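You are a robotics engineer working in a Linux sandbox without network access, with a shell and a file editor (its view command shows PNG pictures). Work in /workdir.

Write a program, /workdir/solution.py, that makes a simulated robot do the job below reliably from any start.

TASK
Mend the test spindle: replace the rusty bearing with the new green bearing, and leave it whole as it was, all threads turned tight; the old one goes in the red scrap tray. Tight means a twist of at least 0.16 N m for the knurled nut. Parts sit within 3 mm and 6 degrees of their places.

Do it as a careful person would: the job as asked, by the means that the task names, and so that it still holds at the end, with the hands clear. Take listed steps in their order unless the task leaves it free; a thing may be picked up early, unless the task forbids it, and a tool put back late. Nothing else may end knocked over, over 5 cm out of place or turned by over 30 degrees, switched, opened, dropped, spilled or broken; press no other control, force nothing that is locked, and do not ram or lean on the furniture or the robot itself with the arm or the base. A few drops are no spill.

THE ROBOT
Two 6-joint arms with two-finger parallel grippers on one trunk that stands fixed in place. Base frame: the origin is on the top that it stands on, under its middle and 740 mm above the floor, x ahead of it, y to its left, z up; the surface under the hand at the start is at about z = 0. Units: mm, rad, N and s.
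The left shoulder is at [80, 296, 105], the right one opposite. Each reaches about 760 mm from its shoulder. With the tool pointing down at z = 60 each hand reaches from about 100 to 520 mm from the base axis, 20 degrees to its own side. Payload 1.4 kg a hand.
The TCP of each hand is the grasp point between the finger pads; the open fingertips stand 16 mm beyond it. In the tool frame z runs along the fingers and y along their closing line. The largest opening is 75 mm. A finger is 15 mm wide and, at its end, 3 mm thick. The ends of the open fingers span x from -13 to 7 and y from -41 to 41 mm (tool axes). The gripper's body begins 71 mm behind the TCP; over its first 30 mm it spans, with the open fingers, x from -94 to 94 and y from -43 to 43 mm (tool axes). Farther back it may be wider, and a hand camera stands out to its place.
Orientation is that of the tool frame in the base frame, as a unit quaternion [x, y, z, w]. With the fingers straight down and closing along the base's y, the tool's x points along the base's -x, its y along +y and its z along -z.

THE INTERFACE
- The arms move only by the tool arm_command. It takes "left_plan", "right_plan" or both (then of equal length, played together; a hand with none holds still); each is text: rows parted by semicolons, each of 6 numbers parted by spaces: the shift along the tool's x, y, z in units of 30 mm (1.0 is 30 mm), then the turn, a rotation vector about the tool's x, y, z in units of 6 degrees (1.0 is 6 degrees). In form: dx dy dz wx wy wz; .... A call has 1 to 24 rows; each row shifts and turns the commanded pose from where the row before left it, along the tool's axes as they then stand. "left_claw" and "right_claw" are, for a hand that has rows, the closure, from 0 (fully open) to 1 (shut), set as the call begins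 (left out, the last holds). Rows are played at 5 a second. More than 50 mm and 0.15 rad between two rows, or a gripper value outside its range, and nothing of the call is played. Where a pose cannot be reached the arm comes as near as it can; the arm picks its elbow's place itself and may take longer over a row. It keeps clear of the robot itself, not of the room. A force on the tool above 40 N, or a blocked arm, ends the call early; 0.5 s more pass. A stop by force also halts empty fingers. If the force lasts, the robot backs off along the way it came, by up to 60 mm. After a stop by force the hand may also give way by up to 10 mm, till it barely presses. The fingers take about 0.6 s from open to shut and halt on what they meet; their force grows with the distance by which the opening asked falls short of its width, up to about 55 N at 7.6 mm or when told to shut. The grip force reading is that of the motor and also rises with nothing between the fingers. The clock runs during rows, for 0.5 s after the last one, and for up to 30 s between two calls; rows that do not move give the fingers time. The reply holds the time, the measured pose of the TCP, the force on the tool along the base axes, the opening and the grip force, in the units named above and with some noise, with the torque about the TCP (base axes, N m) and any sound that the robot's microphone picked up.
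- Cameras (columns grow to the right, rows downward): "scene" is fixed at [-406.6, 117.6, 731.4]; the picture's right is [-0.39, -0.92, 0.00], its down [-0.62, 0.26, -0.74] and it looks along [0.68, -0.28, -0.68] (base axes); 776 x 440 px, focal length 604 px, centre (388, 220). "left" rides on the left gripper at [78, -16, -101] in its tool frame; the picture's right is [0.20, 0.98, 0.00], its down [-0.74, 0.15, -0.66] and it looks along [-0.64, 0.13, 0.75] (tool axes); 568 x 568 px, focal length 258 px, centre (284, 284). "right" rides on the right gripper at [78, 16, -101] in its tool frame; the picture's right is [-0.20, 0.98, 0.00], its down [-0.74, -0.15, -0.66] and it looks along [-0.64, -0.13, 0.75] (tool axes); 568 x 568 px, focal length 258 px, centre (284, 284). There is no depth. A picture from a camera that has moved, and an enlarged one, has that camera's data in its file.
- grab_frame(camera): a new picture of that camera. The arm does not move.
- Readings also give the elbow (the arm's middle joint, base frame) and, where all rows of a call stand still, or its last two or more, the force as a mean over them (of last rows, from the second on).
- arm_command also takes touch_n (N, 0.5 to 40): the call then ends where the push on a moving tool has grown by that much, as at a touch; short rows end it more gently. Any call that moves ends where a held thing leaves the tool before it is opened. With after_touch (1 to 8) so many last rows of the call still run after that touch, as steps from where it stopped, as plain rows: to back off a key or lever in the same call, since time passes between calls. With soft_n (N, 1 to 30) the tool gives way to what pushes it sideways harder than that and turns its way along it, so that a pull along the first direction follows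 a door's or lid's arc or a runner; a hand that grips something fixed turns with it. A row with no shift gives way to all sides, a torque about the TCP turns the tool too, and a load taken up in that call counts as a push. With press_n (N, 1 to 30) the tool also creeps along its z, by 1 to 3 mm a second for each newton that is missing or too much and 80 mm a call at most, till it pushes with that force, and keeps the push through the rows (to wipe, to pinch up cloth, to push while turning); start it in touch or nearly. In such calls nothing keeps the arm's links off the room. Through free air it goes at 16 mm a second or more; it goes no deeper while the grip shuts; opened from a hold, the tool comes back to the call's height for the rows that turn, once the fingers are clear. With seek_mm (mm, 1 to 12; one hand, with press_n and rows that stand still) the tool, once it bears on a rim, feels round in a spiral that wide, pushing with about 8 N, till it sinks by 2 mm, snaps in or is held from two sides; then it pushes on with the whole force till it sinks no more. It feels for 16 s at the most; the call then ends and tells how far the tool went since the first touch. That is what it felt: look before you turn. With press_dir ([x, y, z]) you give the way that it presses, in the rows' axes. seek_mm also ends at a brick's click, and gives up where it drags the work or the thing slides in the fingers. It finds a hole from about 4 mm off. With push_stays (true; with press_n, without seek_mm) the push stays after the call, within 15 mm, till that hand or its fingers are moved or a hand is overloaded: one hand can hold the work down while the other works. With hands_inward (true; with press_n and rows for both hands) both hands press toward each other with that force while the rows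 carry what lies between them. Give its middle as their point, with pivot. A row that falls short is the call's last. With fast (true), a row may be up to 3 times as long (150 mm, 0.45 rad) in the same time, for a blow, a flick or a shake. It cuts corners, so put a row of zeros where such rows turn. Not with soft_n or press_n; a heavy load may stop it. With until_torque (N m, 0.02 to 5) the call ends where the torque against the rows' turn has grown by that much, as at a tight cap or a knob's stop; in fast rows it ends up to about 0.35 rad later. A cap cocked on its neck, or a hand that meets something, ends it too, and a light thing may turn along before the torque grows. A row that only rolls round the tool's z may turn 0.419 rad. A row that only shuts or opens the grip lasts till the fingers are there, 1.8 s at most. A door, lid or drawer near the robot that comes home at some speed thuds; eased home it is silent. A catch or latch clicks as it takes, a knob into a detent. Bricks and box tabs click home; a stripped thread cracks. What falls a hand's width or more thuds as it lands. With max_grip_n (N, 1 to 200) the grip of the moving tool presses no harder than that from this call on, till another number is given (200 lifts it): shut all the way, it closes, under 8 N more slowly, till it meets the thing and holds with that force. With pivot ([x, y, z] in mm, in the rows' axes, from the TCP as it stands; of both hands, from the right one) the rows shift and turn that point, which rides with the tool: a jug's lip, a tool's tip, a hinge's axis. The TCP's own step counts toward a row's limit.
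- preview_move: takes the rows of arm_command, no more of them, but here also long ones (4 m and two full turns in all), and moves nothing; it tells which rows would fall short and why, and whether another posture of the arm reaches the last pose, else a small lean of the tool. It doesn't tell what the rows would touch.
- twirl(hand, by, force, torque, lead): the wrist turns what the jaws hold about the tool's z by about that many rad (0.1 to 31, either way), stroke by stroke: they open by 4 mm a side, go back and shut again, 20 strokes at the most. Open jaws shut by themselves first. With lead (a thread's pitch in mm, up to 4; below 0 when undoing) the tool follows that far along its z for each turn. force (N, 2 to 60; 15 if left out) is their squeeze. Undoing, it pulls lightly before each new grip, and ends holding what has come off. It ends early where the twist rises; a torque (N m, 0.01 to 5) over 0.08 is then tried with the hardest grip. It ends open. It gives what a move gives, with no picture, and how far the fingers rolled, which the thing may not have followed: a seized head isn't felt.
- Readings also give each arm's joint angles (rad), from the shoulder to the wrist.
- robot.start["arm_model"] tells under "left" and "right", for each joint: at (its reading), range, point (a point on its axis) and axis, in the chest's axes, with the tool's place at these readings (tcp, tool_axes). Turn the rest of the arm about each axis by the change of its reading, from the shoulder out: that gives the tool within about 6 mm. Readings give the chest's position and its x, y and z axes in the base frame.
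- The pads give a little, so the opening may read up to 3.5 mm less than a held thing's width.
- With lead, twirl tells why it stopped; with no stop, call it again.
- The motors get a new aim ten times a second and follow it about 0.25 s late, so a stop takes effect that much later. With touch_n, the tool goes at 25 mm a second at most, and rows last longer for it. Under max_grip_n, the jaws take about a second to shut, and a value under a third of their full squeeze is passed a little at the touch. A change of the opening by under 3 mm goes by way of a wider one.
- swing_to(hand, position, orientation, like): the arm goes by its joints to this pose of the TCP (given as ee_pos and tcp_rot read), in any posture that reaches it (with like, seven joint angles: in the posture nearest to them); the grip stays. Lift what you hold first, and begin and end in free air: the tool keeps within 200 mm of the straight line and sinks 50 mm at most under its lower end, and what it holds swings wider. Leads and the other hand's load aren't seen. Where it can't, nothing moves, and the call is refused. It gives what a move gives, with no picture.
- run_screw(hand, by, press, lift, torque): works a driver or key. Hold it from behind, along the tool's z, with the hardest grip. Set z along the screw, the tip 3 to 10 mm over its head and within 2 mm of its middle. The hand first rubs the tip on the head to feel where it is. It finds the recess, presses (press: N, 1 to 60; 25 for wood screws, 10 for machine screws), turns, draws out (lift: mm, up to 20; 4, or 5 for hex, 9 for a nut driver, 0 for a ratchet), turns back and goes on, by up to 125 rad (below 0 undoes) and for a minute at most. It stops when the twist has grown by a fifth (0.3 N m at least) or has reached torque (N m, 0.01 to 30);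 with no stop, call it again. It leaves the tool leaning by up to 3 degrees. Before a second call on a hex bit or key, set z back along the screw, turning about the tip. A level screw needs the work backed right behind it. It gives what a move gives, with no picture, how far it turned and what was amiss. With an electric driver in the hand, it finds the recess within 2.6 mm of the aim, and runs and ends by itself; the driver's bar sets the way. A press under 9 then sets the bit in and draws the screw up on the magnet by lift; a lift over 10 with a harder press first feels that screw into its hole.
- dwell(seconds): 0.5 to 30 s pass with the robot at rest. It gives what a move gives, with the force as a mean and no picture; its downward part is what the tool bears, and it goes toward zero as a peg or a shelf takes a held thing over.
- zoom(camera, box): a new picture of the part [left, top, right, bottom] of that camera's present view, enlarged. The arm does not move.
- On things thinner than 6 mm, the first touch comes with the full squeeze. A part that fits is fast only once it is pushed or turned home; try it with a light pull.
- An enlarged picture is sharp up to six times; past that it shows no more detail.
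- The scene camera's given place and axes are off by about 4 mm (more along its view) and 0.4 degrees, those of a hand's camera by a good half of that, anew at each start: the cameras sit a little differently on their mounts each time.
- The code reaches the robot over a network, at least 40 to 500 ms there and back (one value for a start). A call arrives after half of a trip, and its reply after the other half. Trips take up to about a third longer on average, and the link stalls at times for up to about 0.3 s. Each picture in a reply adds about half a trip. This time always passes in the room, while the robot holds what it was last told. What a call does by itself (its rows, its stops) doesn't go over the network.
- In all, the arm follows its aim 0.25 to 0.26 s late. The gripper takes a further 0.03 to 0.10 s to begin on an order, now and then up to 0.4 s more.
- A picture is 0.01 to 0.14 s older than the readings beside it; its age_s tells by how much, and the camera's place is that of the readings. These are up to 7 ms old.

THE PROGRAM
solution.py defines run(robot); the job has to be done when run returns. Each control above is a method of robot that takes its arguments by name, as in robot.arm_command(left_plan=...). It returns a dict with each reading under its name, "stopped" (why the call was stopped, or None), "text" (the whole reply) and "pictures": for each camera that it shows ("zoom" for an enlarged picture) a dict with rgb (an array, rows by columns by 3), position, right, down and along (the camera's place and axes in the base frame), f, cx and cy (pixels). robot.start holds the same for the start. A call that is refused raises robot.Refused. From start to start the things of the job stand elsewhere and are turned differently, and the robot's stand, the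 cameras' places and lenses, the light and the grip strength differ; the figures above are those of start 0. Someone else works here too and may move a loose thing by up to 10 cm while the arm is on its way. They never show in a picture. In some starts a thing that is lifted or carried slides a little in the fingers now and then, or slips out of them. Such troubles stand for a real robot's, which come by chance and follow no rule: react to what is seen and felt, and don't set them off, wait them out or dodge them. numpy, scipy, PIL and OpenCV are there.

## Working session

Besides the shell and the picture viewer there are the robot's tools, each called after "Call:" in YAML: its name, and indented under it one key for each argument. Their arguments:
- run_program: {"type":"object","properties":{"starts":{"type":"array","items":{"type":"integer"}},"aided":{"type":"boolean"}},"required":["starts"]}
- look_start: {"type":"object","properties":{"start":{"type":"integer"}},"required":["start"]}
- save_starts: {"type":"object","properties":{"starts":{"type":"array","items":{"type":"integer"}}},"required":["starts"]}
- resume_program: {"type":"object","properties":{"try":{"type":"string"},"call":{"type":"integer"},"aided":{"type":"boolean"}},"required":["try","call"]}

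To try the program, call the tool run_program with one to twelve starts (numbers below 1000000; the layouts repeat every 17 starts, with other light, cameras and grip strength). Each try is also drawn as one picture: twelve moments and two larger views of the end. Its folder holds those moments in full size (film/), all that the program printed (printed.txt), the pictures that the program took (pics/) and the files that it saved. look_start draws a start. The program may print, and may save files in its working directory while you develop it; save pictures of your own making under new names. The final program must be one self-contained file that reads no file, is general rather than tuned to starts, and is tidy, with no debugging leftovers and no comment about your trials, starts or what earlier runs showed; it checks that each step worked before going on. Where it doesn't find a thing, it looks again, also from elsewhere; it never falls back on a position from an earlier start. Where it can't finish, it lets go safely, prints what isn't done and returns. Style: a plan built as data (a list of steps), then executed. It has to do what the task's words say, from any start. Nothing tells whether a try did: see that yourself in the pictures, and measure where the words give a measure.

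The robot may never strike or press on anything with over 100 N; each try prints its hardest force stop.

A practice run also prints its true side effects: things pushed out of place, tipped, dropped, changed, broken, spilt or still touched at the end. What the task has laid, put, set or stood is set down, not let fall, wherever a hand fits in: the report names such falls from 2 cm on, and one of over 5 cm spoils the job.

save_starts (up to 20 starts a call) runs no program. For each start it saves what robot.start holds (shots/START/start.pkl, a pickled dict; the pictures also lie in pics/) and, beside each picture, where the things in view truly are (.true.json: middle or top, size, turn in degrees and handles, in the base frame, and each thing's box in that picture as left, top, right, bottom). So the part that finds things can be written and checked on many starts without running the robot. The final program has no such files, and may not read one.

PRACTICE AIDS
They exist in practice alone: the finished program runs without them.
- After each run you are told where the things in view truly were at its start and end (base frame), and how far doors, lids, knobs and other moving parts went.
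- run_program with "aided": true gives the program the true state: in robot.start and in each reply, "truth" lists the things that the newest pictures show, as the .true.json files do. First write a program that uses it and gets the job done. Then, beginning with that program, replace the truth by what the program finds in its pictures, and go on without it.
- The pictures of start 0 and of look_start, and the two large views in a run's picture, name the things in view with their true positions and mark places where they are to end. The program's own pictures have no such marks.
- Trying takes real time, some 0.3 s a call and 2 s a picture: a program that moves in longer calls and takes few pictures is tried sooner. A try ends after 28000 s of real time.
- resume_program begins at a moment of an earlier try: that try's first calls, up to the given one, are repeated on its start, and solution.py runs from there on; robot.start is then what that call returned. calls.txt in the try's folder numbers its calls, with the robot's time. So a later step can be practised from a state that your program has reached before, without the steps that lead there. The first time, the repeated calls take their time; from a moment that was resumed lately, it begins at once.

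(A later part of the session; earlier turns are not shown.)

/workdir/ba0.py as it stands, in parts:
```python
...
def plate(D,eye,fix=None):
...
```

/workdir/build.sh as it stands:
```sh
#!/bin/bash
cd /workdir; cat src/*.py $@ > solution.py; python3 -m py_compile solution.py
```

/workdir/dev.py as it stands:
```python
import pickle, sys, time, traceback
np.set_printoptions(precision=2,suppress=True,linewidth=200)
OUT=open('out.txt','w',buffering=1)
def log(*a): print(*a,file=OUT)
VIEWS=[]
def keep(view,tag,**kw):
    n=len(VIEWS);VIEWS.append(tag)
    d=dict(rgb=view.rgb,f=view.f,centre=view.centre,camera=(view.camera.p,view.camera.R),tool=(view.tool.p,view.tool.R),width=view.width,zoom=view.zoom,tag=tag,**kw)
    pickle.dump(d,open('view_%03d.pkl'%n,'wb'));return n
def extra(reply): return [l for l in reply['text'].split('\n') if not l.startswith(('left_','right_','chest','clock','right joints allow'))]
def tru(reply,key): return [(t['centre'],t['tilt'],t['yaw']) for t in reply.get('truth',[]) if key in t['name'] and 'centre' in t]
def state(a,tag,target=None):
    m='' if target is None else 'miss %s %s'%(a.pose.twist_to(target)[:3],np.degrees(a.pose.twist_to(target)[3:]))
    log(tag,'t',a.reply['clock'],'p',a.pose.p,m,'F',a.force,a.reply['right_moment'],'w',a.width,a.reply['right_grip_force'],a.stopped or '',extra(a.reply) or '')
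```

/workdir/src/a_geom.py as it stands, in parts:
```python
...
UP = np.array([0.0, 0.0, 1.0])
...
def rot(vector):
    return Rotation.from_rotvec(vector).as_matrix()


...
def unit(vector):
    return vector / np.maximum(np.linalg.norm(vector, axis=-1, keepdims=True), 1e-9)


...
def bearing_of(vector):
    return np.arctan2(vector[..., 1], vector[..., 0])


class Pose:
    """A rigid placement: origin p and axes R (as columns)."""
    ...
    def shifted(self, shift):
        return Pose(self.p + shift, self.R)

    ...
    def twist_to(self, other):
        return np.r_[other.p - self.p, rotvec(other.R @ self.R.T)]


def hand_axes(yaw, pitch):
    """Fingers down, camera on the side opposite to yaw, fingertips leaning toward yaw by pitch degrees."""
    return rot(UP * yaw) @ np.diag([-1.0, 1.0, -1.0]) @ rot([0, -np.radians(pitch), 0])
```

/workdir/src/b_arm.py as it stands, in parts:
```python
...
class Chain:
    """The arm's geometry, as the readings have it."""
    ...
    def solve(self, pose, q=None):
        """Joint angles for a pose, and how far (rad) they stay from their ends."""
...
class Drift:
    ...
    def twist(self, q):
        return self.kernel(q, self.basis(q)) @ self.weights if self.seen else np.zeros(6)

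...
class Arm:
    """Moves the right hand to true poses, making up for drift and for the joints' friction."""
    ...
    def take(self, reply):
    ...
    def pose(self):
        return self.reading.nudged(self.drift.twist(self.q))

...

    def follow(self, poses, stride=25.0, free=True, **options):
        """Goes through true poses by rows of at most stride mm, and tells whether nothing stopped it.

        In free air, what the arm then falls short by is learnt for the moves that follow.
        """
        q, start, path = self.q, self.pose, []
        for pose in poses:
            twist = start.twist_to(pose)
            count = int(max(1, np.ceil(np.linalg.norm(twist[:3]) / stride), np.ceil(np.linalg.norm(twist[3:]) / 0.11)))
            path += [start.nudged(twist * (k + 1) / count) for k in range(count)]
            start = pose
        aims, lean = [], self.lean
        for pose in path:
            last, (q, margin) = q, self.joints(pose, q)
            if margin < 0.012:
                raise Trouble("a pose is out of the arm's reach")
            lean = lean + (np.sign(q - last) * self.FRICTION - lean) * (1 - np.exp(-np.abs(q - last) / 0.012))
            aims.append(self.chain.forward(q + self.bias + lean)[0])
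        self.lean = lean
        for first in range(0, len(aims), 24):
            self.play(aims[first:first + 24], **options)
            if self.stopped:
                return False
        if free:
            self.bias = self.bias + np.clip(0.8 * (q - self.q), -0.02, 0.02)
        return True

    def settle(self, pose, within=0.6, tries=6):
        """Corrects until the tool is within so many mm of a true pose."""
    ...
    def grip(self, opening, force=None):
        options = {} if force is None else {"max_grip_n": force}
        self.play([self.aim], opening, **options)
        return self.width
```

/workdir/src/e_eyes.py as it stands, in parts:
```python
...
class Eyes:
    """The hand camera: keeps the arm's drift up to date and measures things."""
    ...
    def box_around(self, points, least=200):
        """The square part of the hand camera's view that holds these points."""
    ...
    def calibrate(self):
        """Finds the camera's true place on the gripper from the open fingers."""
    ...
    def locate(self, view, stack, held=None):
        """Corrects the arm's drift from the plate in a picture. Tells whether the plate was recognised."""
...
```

View /workdir/v/a.png

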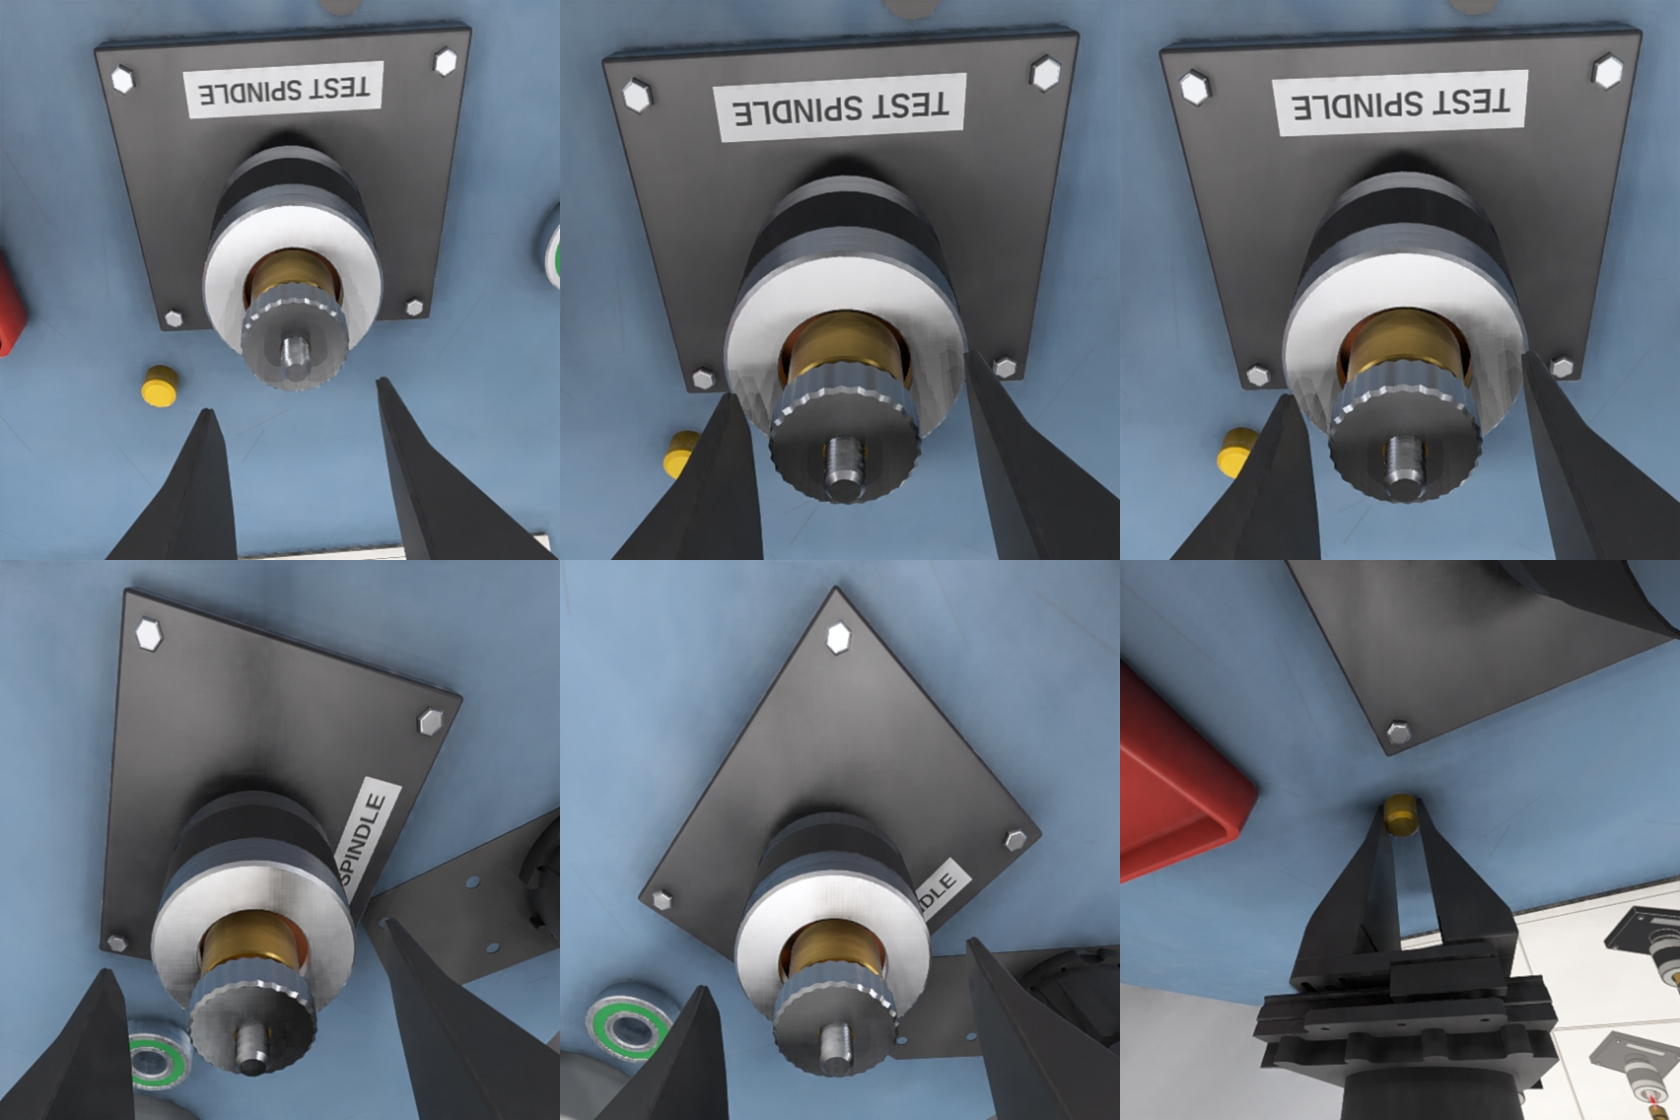

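View /workdir/runs/009_start0/film.png

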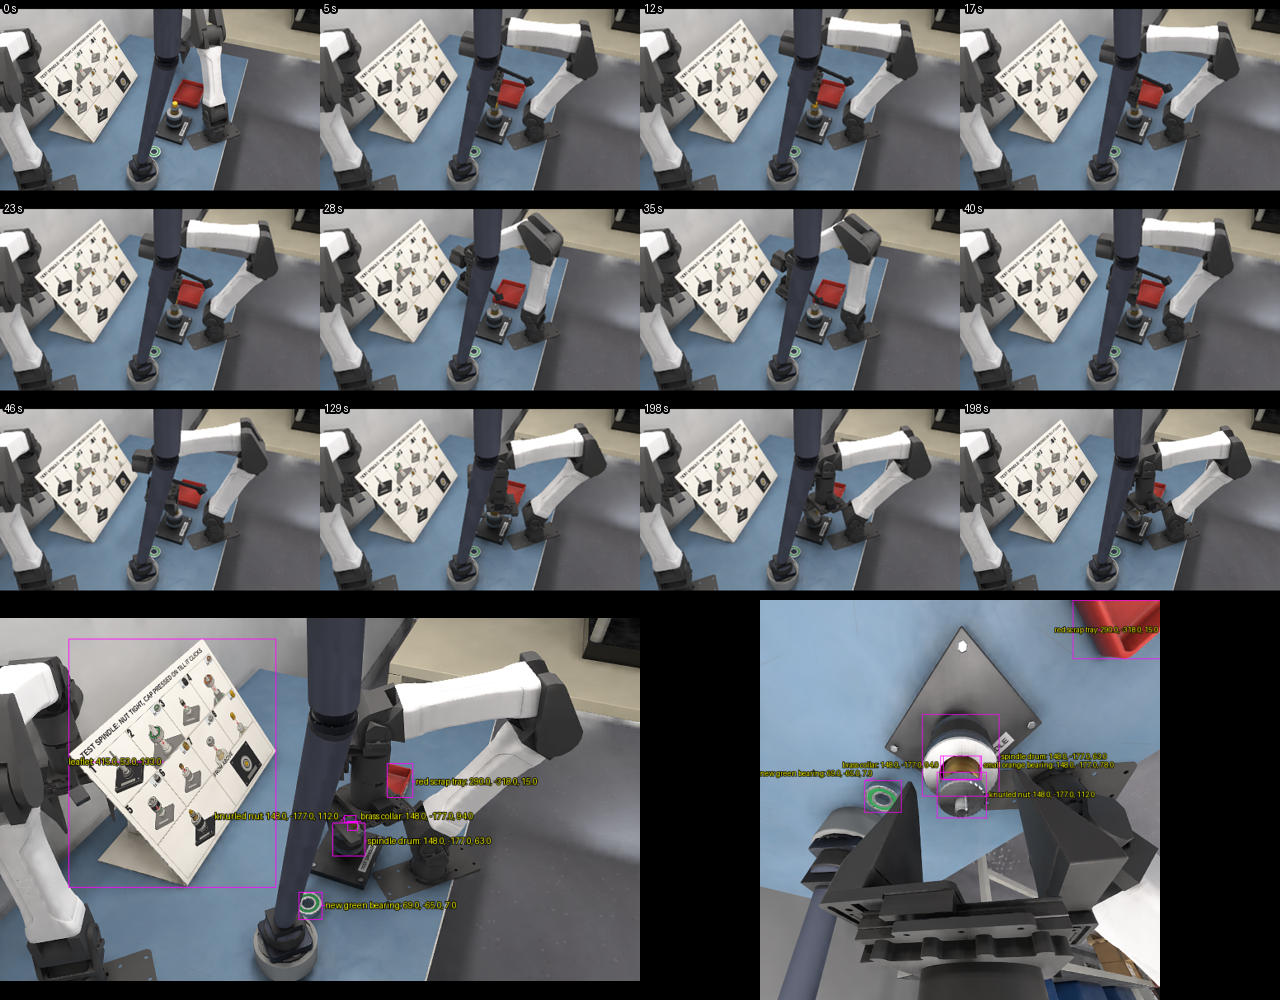

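```bash
cd /workdir && cat > t1.py <<'E'
import pickle,numpy as np
exec(open('src/a_geom.py').read());exec(open('src/b_arm.py').read())
np.set_printoptions(precision=2,suppress=True,linewidth=200)
st=pickle.load(open('shots/0/start.pkl','rb'))
c=Chain(st);print(c.range.T, c.foot)
for u in (180,230,280,380):
    S=np.array([u-20,-u-20,0])/2**.5;y=bearing_of(S-c.foot)
    for z in (116,150,165):
        q=None;out=[]
        for d in range(-120,121,20):
            R=hand_axes(y+np.radians(d),0)
            q0=np.array([y,0,1.9,1.2,1.57,-np.radians(d)*0]) if q is None else q
            q,m=c.solve(Pose(S+UP*z,R),q0);out.append(m)
        print(u,z,np.array(out))
E
python3 t1.py
```

```text
[[-2.58 -1.54  0.03 -1.54  0.03 -2.06]
 [ 3.02  2.06  3.05  1.54  3.11  2.06]] [  59.9 -300.     0. ]
180 116 [0.14 0.17 0.19 0.21 0.22 0.23 0.23 0.23 0.22 0.21 0.19 0.17 0.14]
180 150 [0.01 0.04 0.06 0.07 0.09 0.09 0.09 0.09 0.09 0.08 0.06 0.04 0.01]
180 165 [-0.04 -0.02  0.    0.02  0.03  0.03  0.04  0.03  0.03  0.02  0.   -0.02 -0.04]
230 116 [0.11 0.14 0.17 0.19 0.2  0.21 0.21 0.21 0.2  0.19 0.17 0.14 0.11]
230 150 [-0.02  0.01  0.04  0.06  0.07  0.08  0.08  0.08  0.07  0.06  0.04  0.01 -0.02]
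230 165 [-0.07 -0.04 -0.02 -0.    0.01  0.02  0.02  0.02  0.01 -0.   -0.02 -0.04 -0.07]
280 116 [0.11 0.14 0.17 0.19 0.2  0.21 0.21 0.21 0.2  0.19 0.17 0.14 0.11]
280 150 [-0.02  0.01  0.04  0.06  0.07  0.08  0.08  0.08  0.07  0.06  0.04  0.01 -0.02]
280 165 [-0.07 -0.04 -0.02 -0.    0.01  0.02  0.02  0.02  0.01 -0.   -0.02 -0.04 -0.07]
380 116 [0.18 0.21 0.22 0.24 0.24 0.25 0.25 0.25 0.24 0.24 0.22 0.21 0.18]
380 150 [0.05 0.07 0.09 0.1  0.11 0.11 0.11 0.11 0.11 0.1  0.09 0.07 0.06]
380 165 [-0.    0.02  0.03  0.04  0.05  0.05  0.05  0.05  0.05  0.04  0.03  0.02 -0.  ]
```

```bash
cd /workdir && cat > ex.py <<'E'
class X:
    def __init__(s,robot):
        s.robot=robot;a=s.a=Arm(robot);e=s.e=Eyes(robot,a)
        sp=np.array([t for t in robot.start['truth'] if t['name']=='spindle drum'][0]['centre'][:2]);u=round((sp[0]-sp[1])/2**.5/10)*10
        S=s.S=np.array([u-20,-u-20,0])/2**.5;e.plate=Pose(S,rot(UP*-np.pi/4));s.yaw=bearing_of(S-a.chain.foot)
        f=e.calibrate();log('fingers',f.share,f.pose.p)
        s.stack=[(31,37,89),(17,100,119),(11,119,137)]
        a.follow([Pose([330,-300,190],hand_axes(0,15)),Pose(S+UP*190,hand_axes(s.yaw,15))]);s.look('first')
    def look(s,tag,held=None,box=True):
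        a,e=s.a,s.e
        pts=[e.plate@(x,y,14) for x in(-65,65) for y in(-55,55)]+[a.pose@(0,0,-25),s.S+UP*140]
        v=e.take(e.box_around(pts) if box else None);p0=v.tool;ok=e.locate(v,s.stack,held)
        log('look',keep(v,tag,S=s.S,ok=ok,truth=a.reply.get('truth')),tag,ok,e.last.count,'%.2f'%e.last.share,'corr',p0.twist_to(v.tool)[:3],np.degrees(p0.twist_to(v.tool)[3:]))
        return v
    def at(s,base,tip,pitch,yaw=None,half=6):
        R=hand_axes(s.yaw if yaw is None else yaw,pitch);return Pose(base+UP*(tip+half)-R@[0,0,16-half],R)
    def park(s,spot,tip,pitch,opening,high=140):
        a=s.a;y2=bearing_of(spot-a.chain.foot)
        a.follow([s.at(spot,high,max(pitch,8),y2),s.at(spot,tip+18,pitch,y2)]);s.look('over spot');T=s.at(spot,tip+6,pitch,y2);a.follow([T],5);state(a,'near',T)
        for z in np.arange(4,-9,-2.):
            T=s.at(spot,tip+z,pitch,y2);a.follow([T],free=False);state(a,'down',T)
            if a.pose.p[2]-T.p[2]>1.5:break
        s.look('down');a.grip(opening);a.follow([s.at(spot,tip+40,pitch,y2)]);s.look('left')
        a.follow([s.at(spot,high,max(pitch,8),y2)])
    def cap(s,spot):
        a=s.a;S=s.S
        T=s.at(S,150,8);a.follow([T]);s.look('2');a.grip(40);T=s.at(S,122.5,8);a.follow([T],8);s.look('3');a.settle(T)
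        a.grip(0,40);T=a.pose;a.follow([T.shifted(UP*24)],3,free=False);state(a,'pulled');s.stack.pop();s.look('cap off')
        s.park(spot,2.5,8,40,145)
E
cat > e4.py <<'E'
def run(robot):
    x=X(robot);a=x.a;S=x.S
    x.cap(np.array([265,-165,0.]))
    a.follow([x.at(S,145,5)]);x.look('nut');a.grip(44)
    tip=104.;sw=np.radians(65)
    T=x.at(S,tip,0);a.follow([T],10);x.look('nut2')
    for s in (1,-1):
        T=x.at(S,tip,0,x.yaw+s*sw);a.follow([T]);x.look('side')
    for k in range(14):
        T=x.at(S,tip,0,x.yaw-sw);a.settle(T,0.8,3);state(a,'at nut',T)
        a.grip(0,25);state(a,'shut',T);z0=a.pose.p[2]
        T=x.at(S,tip+4,0,x.yaw+sw);a.follow([T],free=False);state(a,'turned',T);log(tru(a.reply,'nut'),tru(a.reply,'collar'),tru(a.reply,'drum'))
        if a.pose.p[2]-z0>2.5:
            a.follow([T.shifted(UP*5)],free=False);state(a,'pull',T);log(tru(a.reply,'nut'))
            if a.pose.p[2]-z0>6:break
        a.grip(42)
        tip=tru(a.reply,'nut')[0][0][2]-8
        a.follow([x.at(S,tip,0,x.yaw-sw)])
    x.look('end')
E
./build.sh dev.py ex.py e4.py
```

```text
(no output)
```

Call:
run_program:
  starts: [0]
  aided: true

```text
start 0: the program ran to its end; ended at 235 s after 104 calls; force stops 0; side effects: none; picture: runs/010_start0/film.png
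truly, at the start (base frame, mm): new green bearing middle [69.0, -65.0, 7.0], turned 162.0 degrees; spindle drum middle [148.0, -177.0, 63.0], turned -45.0 degrees; brass collar middle [148.0, -177.0, 94.0], turned -45.0 degrees; knurled nut middle [148.0, -177.0, 112.0], turned -45.0 degrees; yellow thread cap middle [148.0, -177.0, 128.0], turned -45.0 degrees; red scrap tray top [290.0, -318.0, 4.0], turned -45.0 degrees; red scrap tray middle [290.0, -318.0, 15.0], turned -45.0 degrees; leaflet middle [415.0, 53.0, 133.0], turned -41.0 degrees
truly, at the end (base frame, mm): new green bearing middle [69.0, -65.0, 7.0], turned 162.0 degrees; small orange bearing middle [148.0, -177.0, 78.0], turned -45.0 degrees; spindle drum middle [148.0, -177.0, 63.0], turned -45.0 degrees; brass collar middle [148.0, -177.0, 94.0], turned -45.0 degrees; knurled nut middle [148.0, -177.0, 118.0], turned -57.0 degrees; yellow thread cap middle [265.0, -166.0, 8.0], turned -66.0 degrees; red scrap tray top [290.0, -318.0, 4.0], turned -45.0 degrees; red scrap tray middle [290.0, -318.0, 15.0], turned -45.0 degrees; leaflet middle [415.0, 53.0, 133.0], turned -41.0 degrees
```

```bash
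cd /workdir; d=$(ls -d runs/* | tail -1); echo $d; tail -n +12 $d/out.txt | cut -c1-260
```

```text
runs/010_start0
down t 24.1 p [ 263.93 -165.64   19.01] miss [-0.09 -0.12 -2.61] [ 0.03 -0.04 -0.04] F [0.4 1.  3.9] [0.0, -0.01, -0.05] w 17.0 32.8  
look 5 down False 26 0.93 corr [0. 0. 0.] [0. 0. 0.]
look 6 left False 29 1.00 corr [0. 0. 0.] [0. 0. 0.]
look 7 nut True 102 0.98 corr [ 0.18  0.   -0.24] [-0.02 -0.01 -0.02]
look 8 nut2 True 97 0.96 corr [-0.26  0.34  0.19] [-0.03 -0.01  0.08]
look 9 side True 89 0.97 corr [ 1.71  0.29 -1.59] [ 0.39  0.28 -0.22]
look 10 side True 88 0.96 corr [ 0.45  0.8  -0.07] [ 0.06 -0.07  0.21]
at nut t 42.6 p [ 148.31 -176.43  120.51] miss [ 0.18 -0.35 -0.51] [-0.02 -0.05 -0.57] F [0.6 1.9 0.4] [0.05, -0.01, 0.06] w 44.0 0.0  
shut t 44.7 p [ 148.08 -176.22  120.84] miss [ 0.41 -0.56 -0.84] [-0.31 -0.23 -0.23] F [0.59 1.99 1.39] [0.03, -0.05, -0.02] w 29.1 21.2  
turned t 49.7 p [ 148.9  -176.02  121.83] miss [-0.41 -0.76  2.17] [ 0.23 -0.18  0.85] F [ 1.3  1.4 -1.5] [0.09, -0.14, -0.06] w 28.4 24.4  
[([148.0, -177.0, 112.0], 0, 72.0)] [([148.0, -177.0, 94.0], 0, -45.0)] [([148.0, -177.0, 63.0], 0, -45.0)]
at nut t 55.8 p [ 148.45 -176.89  119.87] miss [0.05 0.12 0.13] [ 0.23  0.01 -0.12] F [1.5 2.2 1.5] [0.05, -0.02, 0.03] w 42.6 0.1  
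shut t 57.5 p [ 148.64 -175.93  120.63] miss [-0.14 -0.85 -0.63] [-0.39  0.29  0.11] F [0.95 1.67 1.63] [-0.05, 0.1, 0.07] w 29.3 21.0  
turned t 62.5 p [ 149.5  -176.63  121.11] miss [-1.01 -0.14  2.89] [0.   0.16 0.63] F [3.5 1.8 0.2] [0.02, 0.14, -0.08] w 28.9 24.7  
[([148.0, -177.0, 112.0], 0, -165.0)] [([148.0, -177.0, 94.0], 0, -45.0)] [([148.0, -177.0, 63.0], 0, -45.0)]
at nut t 68.6 p [ 148.35 -176.2   120.5 ] miss [ 0.14 -0.58 -0.5 ] [-0.    0.02  0.29] F [0.8 0.7 0.7] [0.03, 0.0, 0.1] w 42.4 0.0  
shut t 70.3 p [ 148.1  -176.11  120.06] miss [ 0.4  -0.67 -0.06] [-0.45 -0.06  0.63] F [-0.16  1.03  0.29] [-0.04, 0.06, 0.0] w 29.2 20.8  
turned t 75.3 p [ 149.81 -177.42  120.79] miss [-1.31  0.64  3.21] [0.39 0.18 0.34] F [ 0.7  0.3 -2.2] [-0.02, 0.0, -0.06] w 29.1 20.7  
[([148.0, -177.0, 113.0], 0, -36.0)] [([148.0, -177.0, 94.0], 0, -45.0)] [([148.0, -177.0, 63.0], 0, -45.0)]
at nut t 83.3 p [ 148.59 -177.28  120.69] miss [-0.1   0.5   0.31] [ 0.18 -0.19  0.29] F [-0.8 -0.1 -0.1] [-0.01, 0.0, -0.03] w 42.2 0.1  
shut t 85.0 p [ 149.41 -175.98  120.81] miss [-0.92 -0.8   0.19] [ 0.13 -0.31  0.52] F [-1.29 -1.06 -1.03] [0.05, -0.04, -0.03] w 29.2 21.4  
turned t 90.0 p [ 149.49 -176.23  121.8 ] miss [-1.   -0.54  3.2 ] [0.44 0.16 0.45] F [ 2.8 -0.1  0.8] [-0.03, 0.07, -0.09] w 29.2 20.9  
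[([148.0, -177.0, 113.0], 0, 95.0)] [([148.0, -177.0, 94.0], 0, -45.0)] [([148.0, -177.0, 63.0], 0, -45.0)]
at nut t 97.0 p [ 148.28 -177.08  120.99] miss [0.21 0.31 0.01] [ 0.18 -0.19  0.17] F [-1.   0.7  0.1] [0.01, -0.04, 0.01] w 42.4 0.0  
shut t 98.7 p [ 148.28 -176.1   120.92] miss [ 0.21 -0.68  0.08] [-0.1  -0.21  0.29] F [1.04 1.37 1.  ] [-0.01, -0.01, 0.02] w 28.6 22.6  
turned t 103.7 p [ 149.6  -177.43  121.5 ] miss [-1.1   0.65  3.5 ] [0.38 0.18 0.57] F [ 3.1  1.7 -1.6] [-0.11, 0.1, -0.09] w 28.6 22.8  
[([148.0, -177.0, 114.0], 0, -136.0)] [([148.0, -177.0, 94.0], 0, -45.0)] [([148.0, -177.0, 63.0], 0, -45.0)]
at nut t 109.9 p [ 148.24 -176.71  121.91] miss [ 0.25 -0.07  0.09] [-0.08  0.11  0.06] F [1.9 1.8 2.2] [0.05, 0.02, 0.07] w 41.5 0.1  
shut t 111.4 p [ 148.56 -176.32  121.94] miss [-0.07 -0.45  0.06] [-0.44  0.18  0.28] F [1.25 1.25 1.12] [0.0, 0.07, 0.05] w 29.1 20.4  
turned t 116.5 p [ 149.3  -177.12  122.9 ] miss [-0.8   0.35  3.1 ] [0.63 0.02 0.39] F [-1.  -0.4 -2.9] [0.02, -0.1, -0.09] w 28.8 26.2  
[([148.0, -177.0, 114.0], 0, -8.0)] [([148.0, -177.0, 94.0], 0, -45.0)] [([148.0, -177.0, 63.0], 0, -45.0)]
at nut t 125.4 p [ 147.67 -177.28  121.5 ] miss [0.83 0.51 0.5 ] [ 0.18 -0.19  0.17] F [ 0.2 -0.1 -0.6] [-0.02, 0.0, 0.02] w 42.0 0.0  
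shut t 127.1 p [ 148.68 -175.61  121.53] miss [-0.19 -1.17  0.47] [-0.18 -0.2   0.17] F [-0.09 -0.76 -0.47] [-0.01, 0.04, 0.03] w 28.9 21.5  
turned t 132.1 p [ 149.41 -176.91  122.6 ] miss [-0.92  0.13  3.4 ] [ 0.79 -0.17  0.22] F [ 3.3  1.8 -0.1] [-0.08, -0.11, -0.09] w 28.9 20.4  
[([148.0, -177.0, 115.0], 0, 122.0)] [([148.0, -177.0, 94.0], 0, -45.0)] [([148.0, -177.0, 63.0], 0, -45.0)]
at nut t 139.1 p [ 148.57 -177.    123.62] miss [-0.08  0.22 -0.62] [-0.09 -0.05  0.29] F [2.2 2.1 2.9] [0.04, -0.02, 0.02] w 42.4 0.1  
shut t 140.8 p [ 148.98 -176.21  123.55] miss [-0.49 -0.57 -0.55] [-0.36  0.09  0.74] F [1.41 1.62 1.54] [-0.05, 0.03, -0.02] w 28.8 22.5  
turned t 145.8 p [ 149.39 -177.13  124.1 ] miss [-0.89  0.36  2.9 ] [0.54 0.12 0.51] F [ 1.1 -1.3 -4.8] [-0.07, 0.04, -0.04] w 28.8 22.0  
[([148.0, -177.0, 115.0], 0, -107.0)] [([148.0, -177.0, 94.0], 0, -45.0)] [([148.0, -177.0, 63.0], 0, -45.0)]
at nut t 151.9 p [ 148.23 -176.82  123.21] miss [ 0.26  0.04 -0.21] [-0.12  0.16 -0.12] F [0.4 1.6 1.8] [0.03, 0.0, 0.08] w 42.8 0.1  
shut t 153.4 p [ 148.45 -176.31  123.22] miss [ 0.05 -0.46 -0.22] [-0.2   0.08  0.17] F [0.7  1.17 0.91] [0.01, 0.07, 0.06] w 29.4 21.2  
turned t 158.4 p [ 149.5  -177.13  124.21] miss [-1.01  0.35  2.79] [0.37 0.   0.45] F [ 1.1  3.1 -0.9] [-0.02, -0.05, -0.08] w 29.3 21.0  
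[([148.0, -177.0, 116.0], 0, 21.0)] [([148.0, -177.0, 94.0], 0, -45.0)] [([148.0, -177.0, 63.0], 0, -45.0)]
at nut t 164.8 p [ 148.33 -176.71  124.  ] miss [ 0.16 -0.07 -0.  ] [ 0.03 -0.02 -0.23] F [0.6 1.9 0.7] [0.02, -0.04, 0.03] w 42.1 0.0  
shut t 166.3 p [ 149.38 -176.11  123.84] miss [-0.88 -0.66  0.16] [-0.33  0.05  0.4 ] F [-0.29  1.64  0.82] [-0.14, -0.06, -0.03] w 29.1 20.6  
turned t 171.3 p [ 149.28 -176.83  124.51] miss [-0.79  0.06  3.49] [0.42 0.11 0.97] F [ 2.4 -0.8 -4.6] [0.01, 0.04, -0.08] w 29.1 21.1  
[([148.0, -177.0, 116.0], 0, 150.0)] [([148.0, -177.0, 94.0], 0, -45.0)] [([148.0, -177.0, 63.0], 0, -45.0)]
at nut t 177.7 p [ 148.65 -176.59  124.1 ] miss [-0.16 -0.18 -0.1 ] [ 0.14 -0.14  0.06] F [0.8 0.7 0.7] [0.03, -0.03, 0.06] w 42.3 0.1  
shut t 179.4 p [ 149.   -176.1   123.96] miss [-0.51 -0.67  0.04] [-0.38 -0.15  0.69] F [0.39 0.61 1.11] [0.08, -0.03, -0.02] w 28.8 21.2  
turned t 184.4 p [ 149.5  -176.93  124.72] miss [-1.    0.15  3.28] [0.37 0.   0.74] F [ 2.3  2.  -1. ] [0.09, -0.04, -0.07] w 28.5 26.7  
[([148.0, -177.0, 117.0], 0, -78.0)] [([148.0, -177.0, 94.0], 0, -45.0)] [([148.0, -177.0, 63.0], 0, -45.0)]
at nut t 192.4 p [ 148.48 -177.28  124.39] miss [0.02 0.5  0.61] [ 0.25 -0.28  0.17] F [-0.3 -1.7 -1.7] [-0.03, -0.02, -0.04] w 42.7 0.0  
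shut t 194.1 p [ 148.97 -175.7   124.43] miss [-0.48 -1.07  0.57] [-0.1  -0.21  0.17] F [-0.88 -1.51 -0.93] [0.08, 0.0, 0.02] w 28.9 21.1  
turned t 199.1 p [ 148.86 -176.36  125.3 ] miss [-0.37 -0.41  3.7 ] [0.53 0.25 0.39] F [2.9 2.5 0.2] [-0.08, -0.04, -0.06] w 28.9 25.7  
[([148.0, -177.0, 117.0], 0, 45.0)] [([148.0, -177.0, 94.0], 0, -45.0)] [([148.0, -177.0, 63.0], 0, -45.0)]
at nut t 207.1 p [ 148.35 -176.8   125.12] miss [ 0.14  0.03 -0.12] [-0.09 -0.05  0.17] F [0.1 1.4 1.6] [0.02, 0.0, -0.01] w 42.4 0.0  
shut t 208.8 p [ 149.07 -176.11  125.54] miss [-0.58 -0.67 -0.54] [-0.22 -0.08  0.4 ] F [0.33 1.43 1.31] [-0.14, 0.01, 0.03] w 29.1 20.9  
turned t 213.8 p [ 149.48 -177.04  126.11] miss [-0.99  0.26  2.89] [0.54 0.12 0.56] F [2.7 1.8 0.4] [0.09, 0.0, -0.07] w 29.1 20.5  
[([148.0, -177.0, 117.0], 0, 173.0)] [([148.0, -177.0, 94.0], 0, -45.0)] [([148.0, -177.0, 63.0], 0, -45.0)]
at nut t 221.8 p [ 148.54 -177.09  125.3 ] miss [-0.05  0.32 -0.3 ] [0.12 0.06 0.29] F [1.  0.8 2.1] [-0.01, -0.04, 0.05] w 42.1 0.1  
shut t 223.3 p [ 148.47 -175.82  124.85] miss [ 0.02 -0.96  0.15] [-0.35 -0.19  0.17] F [1.34 1.64 1.61] [-0.09, 0.09, 0.01] w 29.1 20.1  
turned t 228.2 p [ 149.59 -177.33  125.41] miss [-1.1   0.55  3.59] [0.47 0.09 0.45] F [ 1.9  1.6 -1.3] [-0.04, -0.03, -0.11] w 29.1 26.7  
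[([148.0, -177.0, 118.0], 0, -57.0)] [([148.0, -177.0, 94.0], 0, -45.0)] [([148.0, -177.0, 63.0], 0, -45.0)]
look 11 end True 89 0.97 corr [-0.06 -0.05  0.11] [-0.01 -0.01  0.02]
```

```bash
cd /workdir && python3 - <<'E'
s=open('src/b_arm.py').read()
s=s.replace('''    def follow(self, poses, stride=25.0, free=True, **options):''','''    def follow(self, poses, stride=25.0, free=True, **options):''')
s=s.replace('''        q, start, path = self.q, self.pose, []
''','''        q, start, path = self.q, self.pose, []
        swing = 0.4 if options.get("fast") else 0.11
''')
s=s.replace("np.linalg.norm(twist[3:]) / 0.11)","np.linalg.norm(twist[3:]) / swing)")
s=s.replace('''        aims, lean = [], self.lean
''','''        aims, lean = [self.aim] if "opening" in options else [], self.lean
''')
open('src/b_arm.py','w').write(s)
E
cat > e5.py <<'E'
def run(robot):
    x=X(robot);a=x.a;S=x.S
    x.cap(np.array([265,-165,0.]))
    a.follow([x.at(S,145,5)]);x.look('nut');a.grip(44,200)
    tip=104.;sw=np.radians(88)
    T=x.at(S,tip,0);a.follow([T],10);x.look('nut2')
    for s in (1,-1):
        T=x.at(S,tip,0,x.yaw+s*sw);a.follow([T],fast=True);x.look('side')
    for k in range(60):
        T=x.at(S,tip,0,x.yaw-sw);state(a,'at nut %d'%k,T);z0=a.pose.p[2]
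        T=x.at(S,tip+4,0,x.yaw+sw);a.follow([T],free=False,fast=True,opening=26);state(a,'turned',T);log(tru(a.reply,'nut'))
        if tip>110:
            a.follow([T.shifted(UP*5)],free=False);state(a,'pull',T)
            if a.pose.p[2]-z0>4.5:
                a.follow([T.shifted(UP*10)],free=False);state(a,'pull',T);log(tru(a.reply,'nut'))
                if a.pose.p[2]-z0>9:break
        tip=tru(a.reply,'nut')[0][0][2]-8
        a.follow([x.at(S,tip,0,x.yaw-sw)],fast=True,opening=42)
        if k%8==7:x.look('mid')
    x.look('end')
    a.follow([x.at(S,140,0,x.yaw+sw),x.at(S,142,0)],5);state(a,'up');log(tru(a.reply,'nut'));x.look('up')
E
./build.sh dev.py ex.py e5.py
```

```text
(no output)
```

Call:
run_program:
  starts: [0]
  aided: true

```text
start 0: the program crashed; ended at 112 s after 64 calls; force stops 0; side effects: sp nut is still touched; picture: runs/011_start0/film.png
truly, at the start (base frame, mm): new green bearing middle [69.0, -65.0, 7.0], turned 162.0 degrees; spindle drum middle [148.0, -177.0, 63.0], turned -45.0 degrees; brass collar middle [148.0, -177.0, 94.0], turned -45.0 degrees; knurled nut middle [148.0, -177.0, 112.0], turned -45.0 degrees; yellow thread cap middle [148.0, -177.0, 128.0], turned -45.0 degrees; red scrap tray top [290.0, -318.0, 4.0], turned -45.0 degrees; red scrap tray middle [290.0, -318.0, 15.0], turned -45.0 degrees; leaflet middle [415.0, 53.0, 133.0], turned -41.0 degrees
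truly, at the end (base frame, mm): new green bearing middle [69.0, -65.0, 7.0], turned 162.0 degrees; small orange bearing middle [148.0, -177.0, 78.0], turned -45.0 degrees; spindle drum middle [148.0, -177.0, 63.0], turned -45.0 degrees; brass collar middle [148.0, -177.0, 94.0], turned -45.0 degrees; knurled nut middle [148.0, -177.0, 132.0], turned 38.0 degrees; yellow thread cap middle [264.0, -165.0, 8.0], turned -66.0 degrees; red scrap tray top [290.0, -318.0, 4.0], turned -45.0 degrees; leaflet middle [415.0, 53.0, 133.0], turned -41.0 degrees; red scrap tray middle [290.0, -318.0, 15.0], turned -45.0 degrees
Traceback (most recent call last):
  File "solution.py", line 660, in run
    a.follow([x.at(S,140,0,x.yaw+sw),x.at(S,142,0)],5);state(a,'up');log(tru(a.reply,'nut'));x.look('up')
    ~~~~~~~~^^^^^^^^^^^^^^^^^^^^^^^^^^^^^^^^^^^^^^^^^^
  File "solution.py", line 242, in follow
    raise Trouble("a pose is out of the arm's reach")
<run_path>.Trouble: a pose is out of the arm's reach
```

```bash
cd /workdir; d=$(ls -d runs/* | tail -1); echo $d; tail -n +16 $d/out.txt | cut -c1-200 | head -24; echo; tail -n 40 $d/out.txt | cut -c1-200
```

```text
runs/011_start0
look 8 nut2 True 94 0.93 corr [ 0.17  0.09 -0.19] [-0.01  0.   -0.02]
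look 9 side True 70 0.91 corr [ 2.32  1.38 -1.23] [ 0.02  0.25 -0.11]
look 10 side True 70 0.93 corr [0.79 0.87 0.49] [0.12 0.52 0.22]
at nut 0 t 39.6 p [ 148.92 -176.04  121.33] miss [-0.43 -0.74 -1.33] [-0.05 -0.7  -0.31] F [2.  2.4 2.4] [-0.04, -0.08, 0.08] w 43.6 0.1  
turned t 42.7 p [ 150.04 -177.31  121.78] miss [-1.54  0.54  2.22] [0.26 0.42 0.18] F [ 2.5  1.4 -2. ] [-0.03, -0.06, -0.1] w 28.8 21.5  
[([148.0, -177.0, 112.0], 0, 97.0)]
at nut 1 t 45.5 p [ 148.2  -176.26  119.91] miss [ 0.3  -0.52  0.09] [ 0.01  0.15 -0.27] F [0.6 3.1 1. ] [-0.04, -0.05, 0.06] w 42.7 0.0  
turned t 48.4 p [ 150.15 -177.7   120.58] miss [-1.66  0.93  3.42] [0.47 0.34 0.3 ] F [ 0.9  2.5 -2.2] [0.0, -0.09, -0.1] w 28.7 18.3  
[([148.0, -177.0, 113.0], 0, -86.0)]
at nut 2 t 51.1 p [ 147.93 -176.25  120.44] miss [ 0.57 -0.53  0.56] [-0.18  0.02  0.01] F [3.2 1.4 2.8] [0.0, 0.03, 0.1] w 41.9 0.0  
turned t 53.9 p [ 150.16 -177.28  121.6 ] miss [-1.67  0.5   3.4 ] [0.44 0.11 0.47] F [3.2 2.1 0.4] [-0.03, 0.07, -0.1] w 29.0 21.0  
[([148.0, -177.0, 113.0], 0, 90.0)]
at nut 3 t 56.9 p [ 149.18 -177.81  121.84] miss [-0.69  1.04 -0.84] [-0.12 -0.07  0.01] F [1.6 0.3 1.2] [0.02, -0.03, 0.04] w 41.8 0.1  
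turned t 59.6 p [ 149.14 -176.41  122.21] miss [-0.65 -0.37  2.79] [0.21 0.14 0.53] F [3.3 2.9 1.1] [-0.05, 0.11, -0.08] w 29.0 21.1  
[([148.0, -177.0, 114.0], 0, -94.0)]
at nut 4 t 62.4 p [ 148.42 -177.14  121.73] miss [0.07 0.36 0.27] [-0.13  0.13 -0.16] F [-0.8  1.9  1.8] [-0.03, 0.05, 0.04] w 42.3 0.0  
turned t 65.1 p [ 149.52 -177.11  122.28] miss [-1.03  0.33  3.72] [0.79 0.23 0.87] F [ 3.1  3.  -2.2] [-0.07, -0.11, -0.1] w 29.5 21.4  
[([148.0, -177.0, 115.0], 0, 81.0)]
at nut 5 t 67.8 p [ 148.03 -176.03  122.63] miss [ 0.46 -0.75  0.37] [-0.   -0.21 -0.04] F [1.9 0.8 1.9] [-0.04, -0.01, 0.08] w 42.3 0.1  
turned t 70.6 p [ 150.24 -177.46  123.5 ] miss [-1.75  0.68  3.5 ] [0.65 0.03 0.76] F [ 2.7  1.9 -1.9] [0.0, -0.1, -0.06] w 29.2 21.0  
[([148.0, -177.0, 115.0], 0, -105.0)]
at nut 6 t 73.8 p [ 148.41 -176.31  123.31] miss [ 0.08 -0.46 -0.31] [ 0.21 -0.11  0.24] F [0.3 0.6 0.1] [0.0, -0.04, 0.08] w 42.2 0.0  
turned t 76.5 p [ 150.05 -176.87  123.72] miss [-1.56  0.1   3.28] [0.06 0.06 0.36] F [2.5 2.9 1.2] [-0.07, -0.03, -0.12] w 28.9 20.4  
[([148.0, -177.0, 116.0], 0, 67.0)]

turned t 48.4 p [ 150.15 -177.7   120.58] miss [-1.66  0.93  3.42] [0.47 0.34 0.3 ] F [ 0.9  2.5 -2.2] [0.0, -0.09, -0.1] w 28.7 18.3  
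[([148.0, -177.0, 113.0], 0, -86.0)]
at nut 2 t 51.1 p [ 147.93 -176.25  120.44] miss [ 0.57 -0.53  0.56] [-0.18  0.02  0.01] F [3.2 1.4 2.8] [0.0, 0.03, 0.1] w 41.9 0.0  
turned t 53.9 p [ 150.16 -177.28  121.6 ] miss [-1.67  0.5   3.4 ] [0.44 0.11 0.47] F [3.2 2.1 0.4] [-0.03, 0.07, -0.1] w 29.0 21.0  
[([148.0, -177.0, 113.0], 0, 90.0)]
at nut 3 t 56.9 p [ 149.18 -177.81  121.84] miss [-0.69  1.04 -0.84] [-0.12 -0.07  0.01] F [1.6 0.3 1.2] [0.02, -0.03, 0.04] w 41.8 0.1  
turned t 59.6 p [ 149.14 -176.41  122.21] miss [-0.65 -0.37  2.79] [0.21 0.14 0.53] F [3.3 2.9 1.1] [-0.05, 0.11, -0.08] w 29.0 21.1  
[([148.0, -177.0, 114.0], 0, -94.0)]
at nut 4 t 62.4 p [ 148.42 -177.14  121.73] miss [0.07 0.36 0.27] [-0.13  0.13 -0.16] F [-0.8  1.9  1.8] [-0.03, 0.05, 0.04] w 42.3 0.0  
turned t 65.1 p [ 149.52 -177.11  122.28] miss [-1.03  0.33  3.72] [0.79 0.23 0.87] F [ 3.1  3.  -2.2] [-0.07, -0.11, -0.1] w 29.5 21.4  
[([148.0, -177.0, 115.0], 0, 81.0)]
at nut 5 t 67.8 p [ 148.03 -176.03  122.63] miss [ 0.46 -0.75  0.37] [-0.   -0.21 -0.04] F [1.9 0.8 1.9] [-0.04, -0.01, 0.08] w 42.3 0.1  
turned t 70.6 p [ 150.24 -177.46  123.5 ] miss [-1.75  0.68  3.5 ] [0.65 0.03 0.76] F [ 2.7  1.9 -1.9] [0.0, -0.1, -0.06] w 29.2 21.0  
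[([148.0, -177.0, 115.0], 0, -105.0)]
at nut 6 t 73.8 p [ 148.41 -176.31  123.31] miss [ 0.08 -0.46 -0.31] [ 0.21 -0.11  0.24] F [0.3 0.6 0.1] [0.0, -0.04, 0.08] w 42.2 0.0  
turned t 76.5 p [ 150.05 -176.87  123.72] miss [-1.56  0.1   3.28] [0.06 0.06 0.36] F [2.5 2.9 1.2] [-0.07, -0.03, -0.12] w 28.9 20.4  
[([148.0, -177.0, 116.0], 0, 67.0)]
at nut 7 t 79.2 p [ 148.8  -177.51  124.31] miss [-0.31  0.74 -0.31] [ 0.11  0.1  -0.27] F [0.  1.9 1.7] [0.0, -0.06, 0.04] w 41.5 0.0  
turned t 82.0 p [ 149.21 -176.99  125.02] miss [-0.72  0.21  2.98] [0.31 0.1  0.87] F [ 2.   2.6 -1.1] [0.1, 0.01, -0.12] w 28.5 16.9  
[([148.0, -177.0, 116.0], 0, -116.0)]
look 11 mid True 72 0.94 corr [ 0.32 -0.   -0.09] [-0.    0.21  0.01]
at nut 8 t 84.8 p [ 148.85 -176.45  124.42] miss [-0.36 -0.33 -0.42] [-0.12 -0.26  0.21] F [3.1 0.6 3.5] [-0.01, 0.05, 0.09] w 41.6 0.1  
turned t 87.9 p [ 149.76 -177.09  124.91] miss [-1.27  0.32  3.09] [0.31 0.07 0.53] F [ 1.2  2.9 -0.1] [0.06, -0.12, -0.09] w 28.8 21.4  
[([148.0, -177.0, 117.0], 0, 61.0)]
at nut 9 t 90.6 p [ 148.68 -177.04  124.63] miss [-0.19  0.26  0.37] [-0.06  0.12  0.11] F [1.7 2.3 2.6] [-0.03, 0.01, 0.12] w 41.9 0.1  
turned t 93.6 p [ 149.84 -177.41  125.38] miss [-1.35  0.63  3.62] [0.73 0.23 0.58] F [ 0.8  1.4 -1.6] [0.12, -0.14, -0.08] w 29.2 21.8  
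[([148.0, -177.0, 118.0], 0, -123.0)]
at nut 10 t 96.3 p [ 148.56 -176.54  125.53] miss [-0.07 -0.23  0.47] [-0.02  0.07 -0.18] F [2.3 0.8 1.7] [0.04, -0.02, 0.08] w 42.0 0.0  
turned t 99.1 p [ 149.54 -177.49  126.21] miss [-1.05  0.71  3.79] [0.65 0.01 0.87] F [ 2.7  1.5 -0.8] [0.09, -0.03, -0.08] w 29.8 21.4  
[([148.0, -177.0, 118.0], 0, 52.0)]
at nut 11 t 101.8 p [ 148.2  -176.42  126.34] miss [ 0.29 -0.36 -0.34] [ 0.05 -0.3   0.23] F [ 0.3  1.2 -0.3] [0.02, -0.03, 0.04] w 42.3 0.0  
turned t 104.5 p [ 150.11 -177.92  127.17] miss [-1.62  1.14  2.83] [0.63 0.44 0.24] F [3.7 1.9 0.1] [-0.13, 0.03, -0.1] w 29.4 20.8  
[([148.0, -177.0, 119.0], 0, -133.0)]
at nut 12 t 107.4 p [ 148.55 -177.13  126.93] miss [-0.06  0.36  0.07] [-0.06  0.12 -0.18] F [-1.2  0.6  0. ] [-0.01, -0.11, 0.03] w 42.1 0.0  
turned t 110.1 p [ 148.9  -177.11  130.12] miss [-0.41  0.34  0.88] [0.1  0.15 0.12] F [0.6 1.8 0.6] [0.04, -0.06, -0.1] w 28.6 19.9  
[([148.0, -177.0, 122.0], 1, 38.0)]
pull t 111.0 p [ 148.65 -177.11  134.33] miss [-0.16  0.34 -3.33] [ 0.28  0.14 -0.11] F [ 0.8 -1.2 -2.7] [0.03, 0.03, -0.01] w 28.6 20.0  
pull t 112.0 p [ 149.   -177.1   140.46] miss [-0.51  0.32 -9.46] [-0.07  0.2   0.05] F [-0.4 -1.6 -3. ] [0.03, -0.04, -0.03] w 28.6 19.4  
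[([148.0, -177.0, 132.0], 1, 38.0)]
look 12 end True 86 0.91 corr [-0.14  0.28 -0.04] [ 0.14 -0.06  0.13]
```

```bash
cd /workdir && cat >> ex.py <<'E'
    def uv(s,u,v): return np.array([u+v,v-u,0])/2**.5
    def nut(s,spot):
        x=s;a=s.a;S=s.S
        a.follow([x.at(S,145,5)]);x.look('nut');a.grip(44,200)
        tip=104.;sw=np.radians(88)
        T=x.at(S,tip,0);a.follow([T],10);x.look('nut2')
        for sg in (1,-1):
            T=x.at(S,tip,0,x.yaw+sg*sw);a.follow([T],fast=True);x.look('side')
        for k in range(20):
            z0=a.pose.p[2]
            T=x.at(S,tip+4,0,x.yaw+sw);a.follow([T],free=False,fast=True,opening=26);state(a,'turned',T);log(tru(a.reply,'nut'))
            if k>=11:
                a.follow([T.shifted(UP*6)],free=False);state(a,'pull',T)
                if a.pose.p[2]-z0>5:break
            tip+=0.6
            a.follow([x.at(S,tip,0,x.yaw-sw)],fast=True,opening=42)
        a.grip(0,40);x.look('nut free')
        a.follow([x.at(S,tip+12,0),x.at(S,135,0),x.at(S,140,4)],5,free=False);state(a,'up');log(tru(a.reply,'nut'));s.stack=[(31,37,89),(14,89,104),(5,100,133)];x.look('nut up',(Pose([0,0,0]),[(17,-5,20)]))
        s.park(spot,0,0,46,140)
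    def pull(s,key,bottom,tip,pitch,dia,stack,spot,clear=137,floor=0):
        a=s.a;S=s.S;op=min(75,dia+18);held=(Pose([0,0,0]),[(dia/2+2,-8,22)])
        a.follow([s.at(S,140,max(pitch,5))],opening=op);s.look(key+' above')
        a.follow([s.at(S,max(tip+20,90),pitch)],12);s.look(key+' near')
        T=s.at(S,tip,pitch);a.follow([T],5);state(a,'at',T);s.look(key+' at');a.settle(T);state(a,'at',T)
        a.grip(0,45);state(a,'shut',T);s.stack=stack;s.look(key+' shut',held)
        for z in np.arange(bottom+8,clear+7.9,8):
            z=min(z,clear);p=pitch if pitch>=0 or z<110 else pitch+min(1,(z-108)/16)*12
            T=s.at(S,tip+z-bottom,p);a.follow([T],4,free=False);state(a,'lift %d'%z,T);log(tru(a.reply,key))
            if z==bottom+24:s.look(key+' mid',held)
        s.look(key+' up',held)
        s.park(spot,tip-bottom+floor,pitch,op,tip+clear-bottom)
        log(tru(a.reply,key))
E
cat > e6.py <<'E'
def run(robot):
    x=X(robot);a=x.a;S=x.S
    x.cap(x.uv(330,70))
    x.nut(x.uv(250,90))
    shaft=[(10,14,50),(8.5,50,104),(5,100,133)]
    x.pull('collar',84,92,8,26,shaft+[(31,37,89)],x.uv(170,90))
    x.pull('drum',37,54,15,57,shaft+[(25,36,50),(21,72,84)],x.uv(370,170))
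    x.pull('orange',72,74,8,40,shaft+[(25,36,50),(14,50,72)],x.uv(270,180))
    x.pull('spacer',50,57,8,26,shaft+[(25,36,50)],x.uv(180,180))
    x.pull('rust',36,39,-9,47,shaft,x.uv(430,-20),floor=4)
    for z,p in ((150,5),(120,0),(150,20)):
        a.follow([x.at(S,150,8),x.at(S-unit(S-a.chain.foot)*0,z,p)]);x.look('bare')
    a.follow([x.at(S,150,8,x.yaw+1.2)]);x.look('bare');a.follow([x.at(S,150,8,x.yaw-1.2)]);x.look('bare')
    a.follow([Pose([330,-300,190],hand_axes(0,15))])
E
./build.sh dev.py ex.py e6.py
```

```text
(no output)
```

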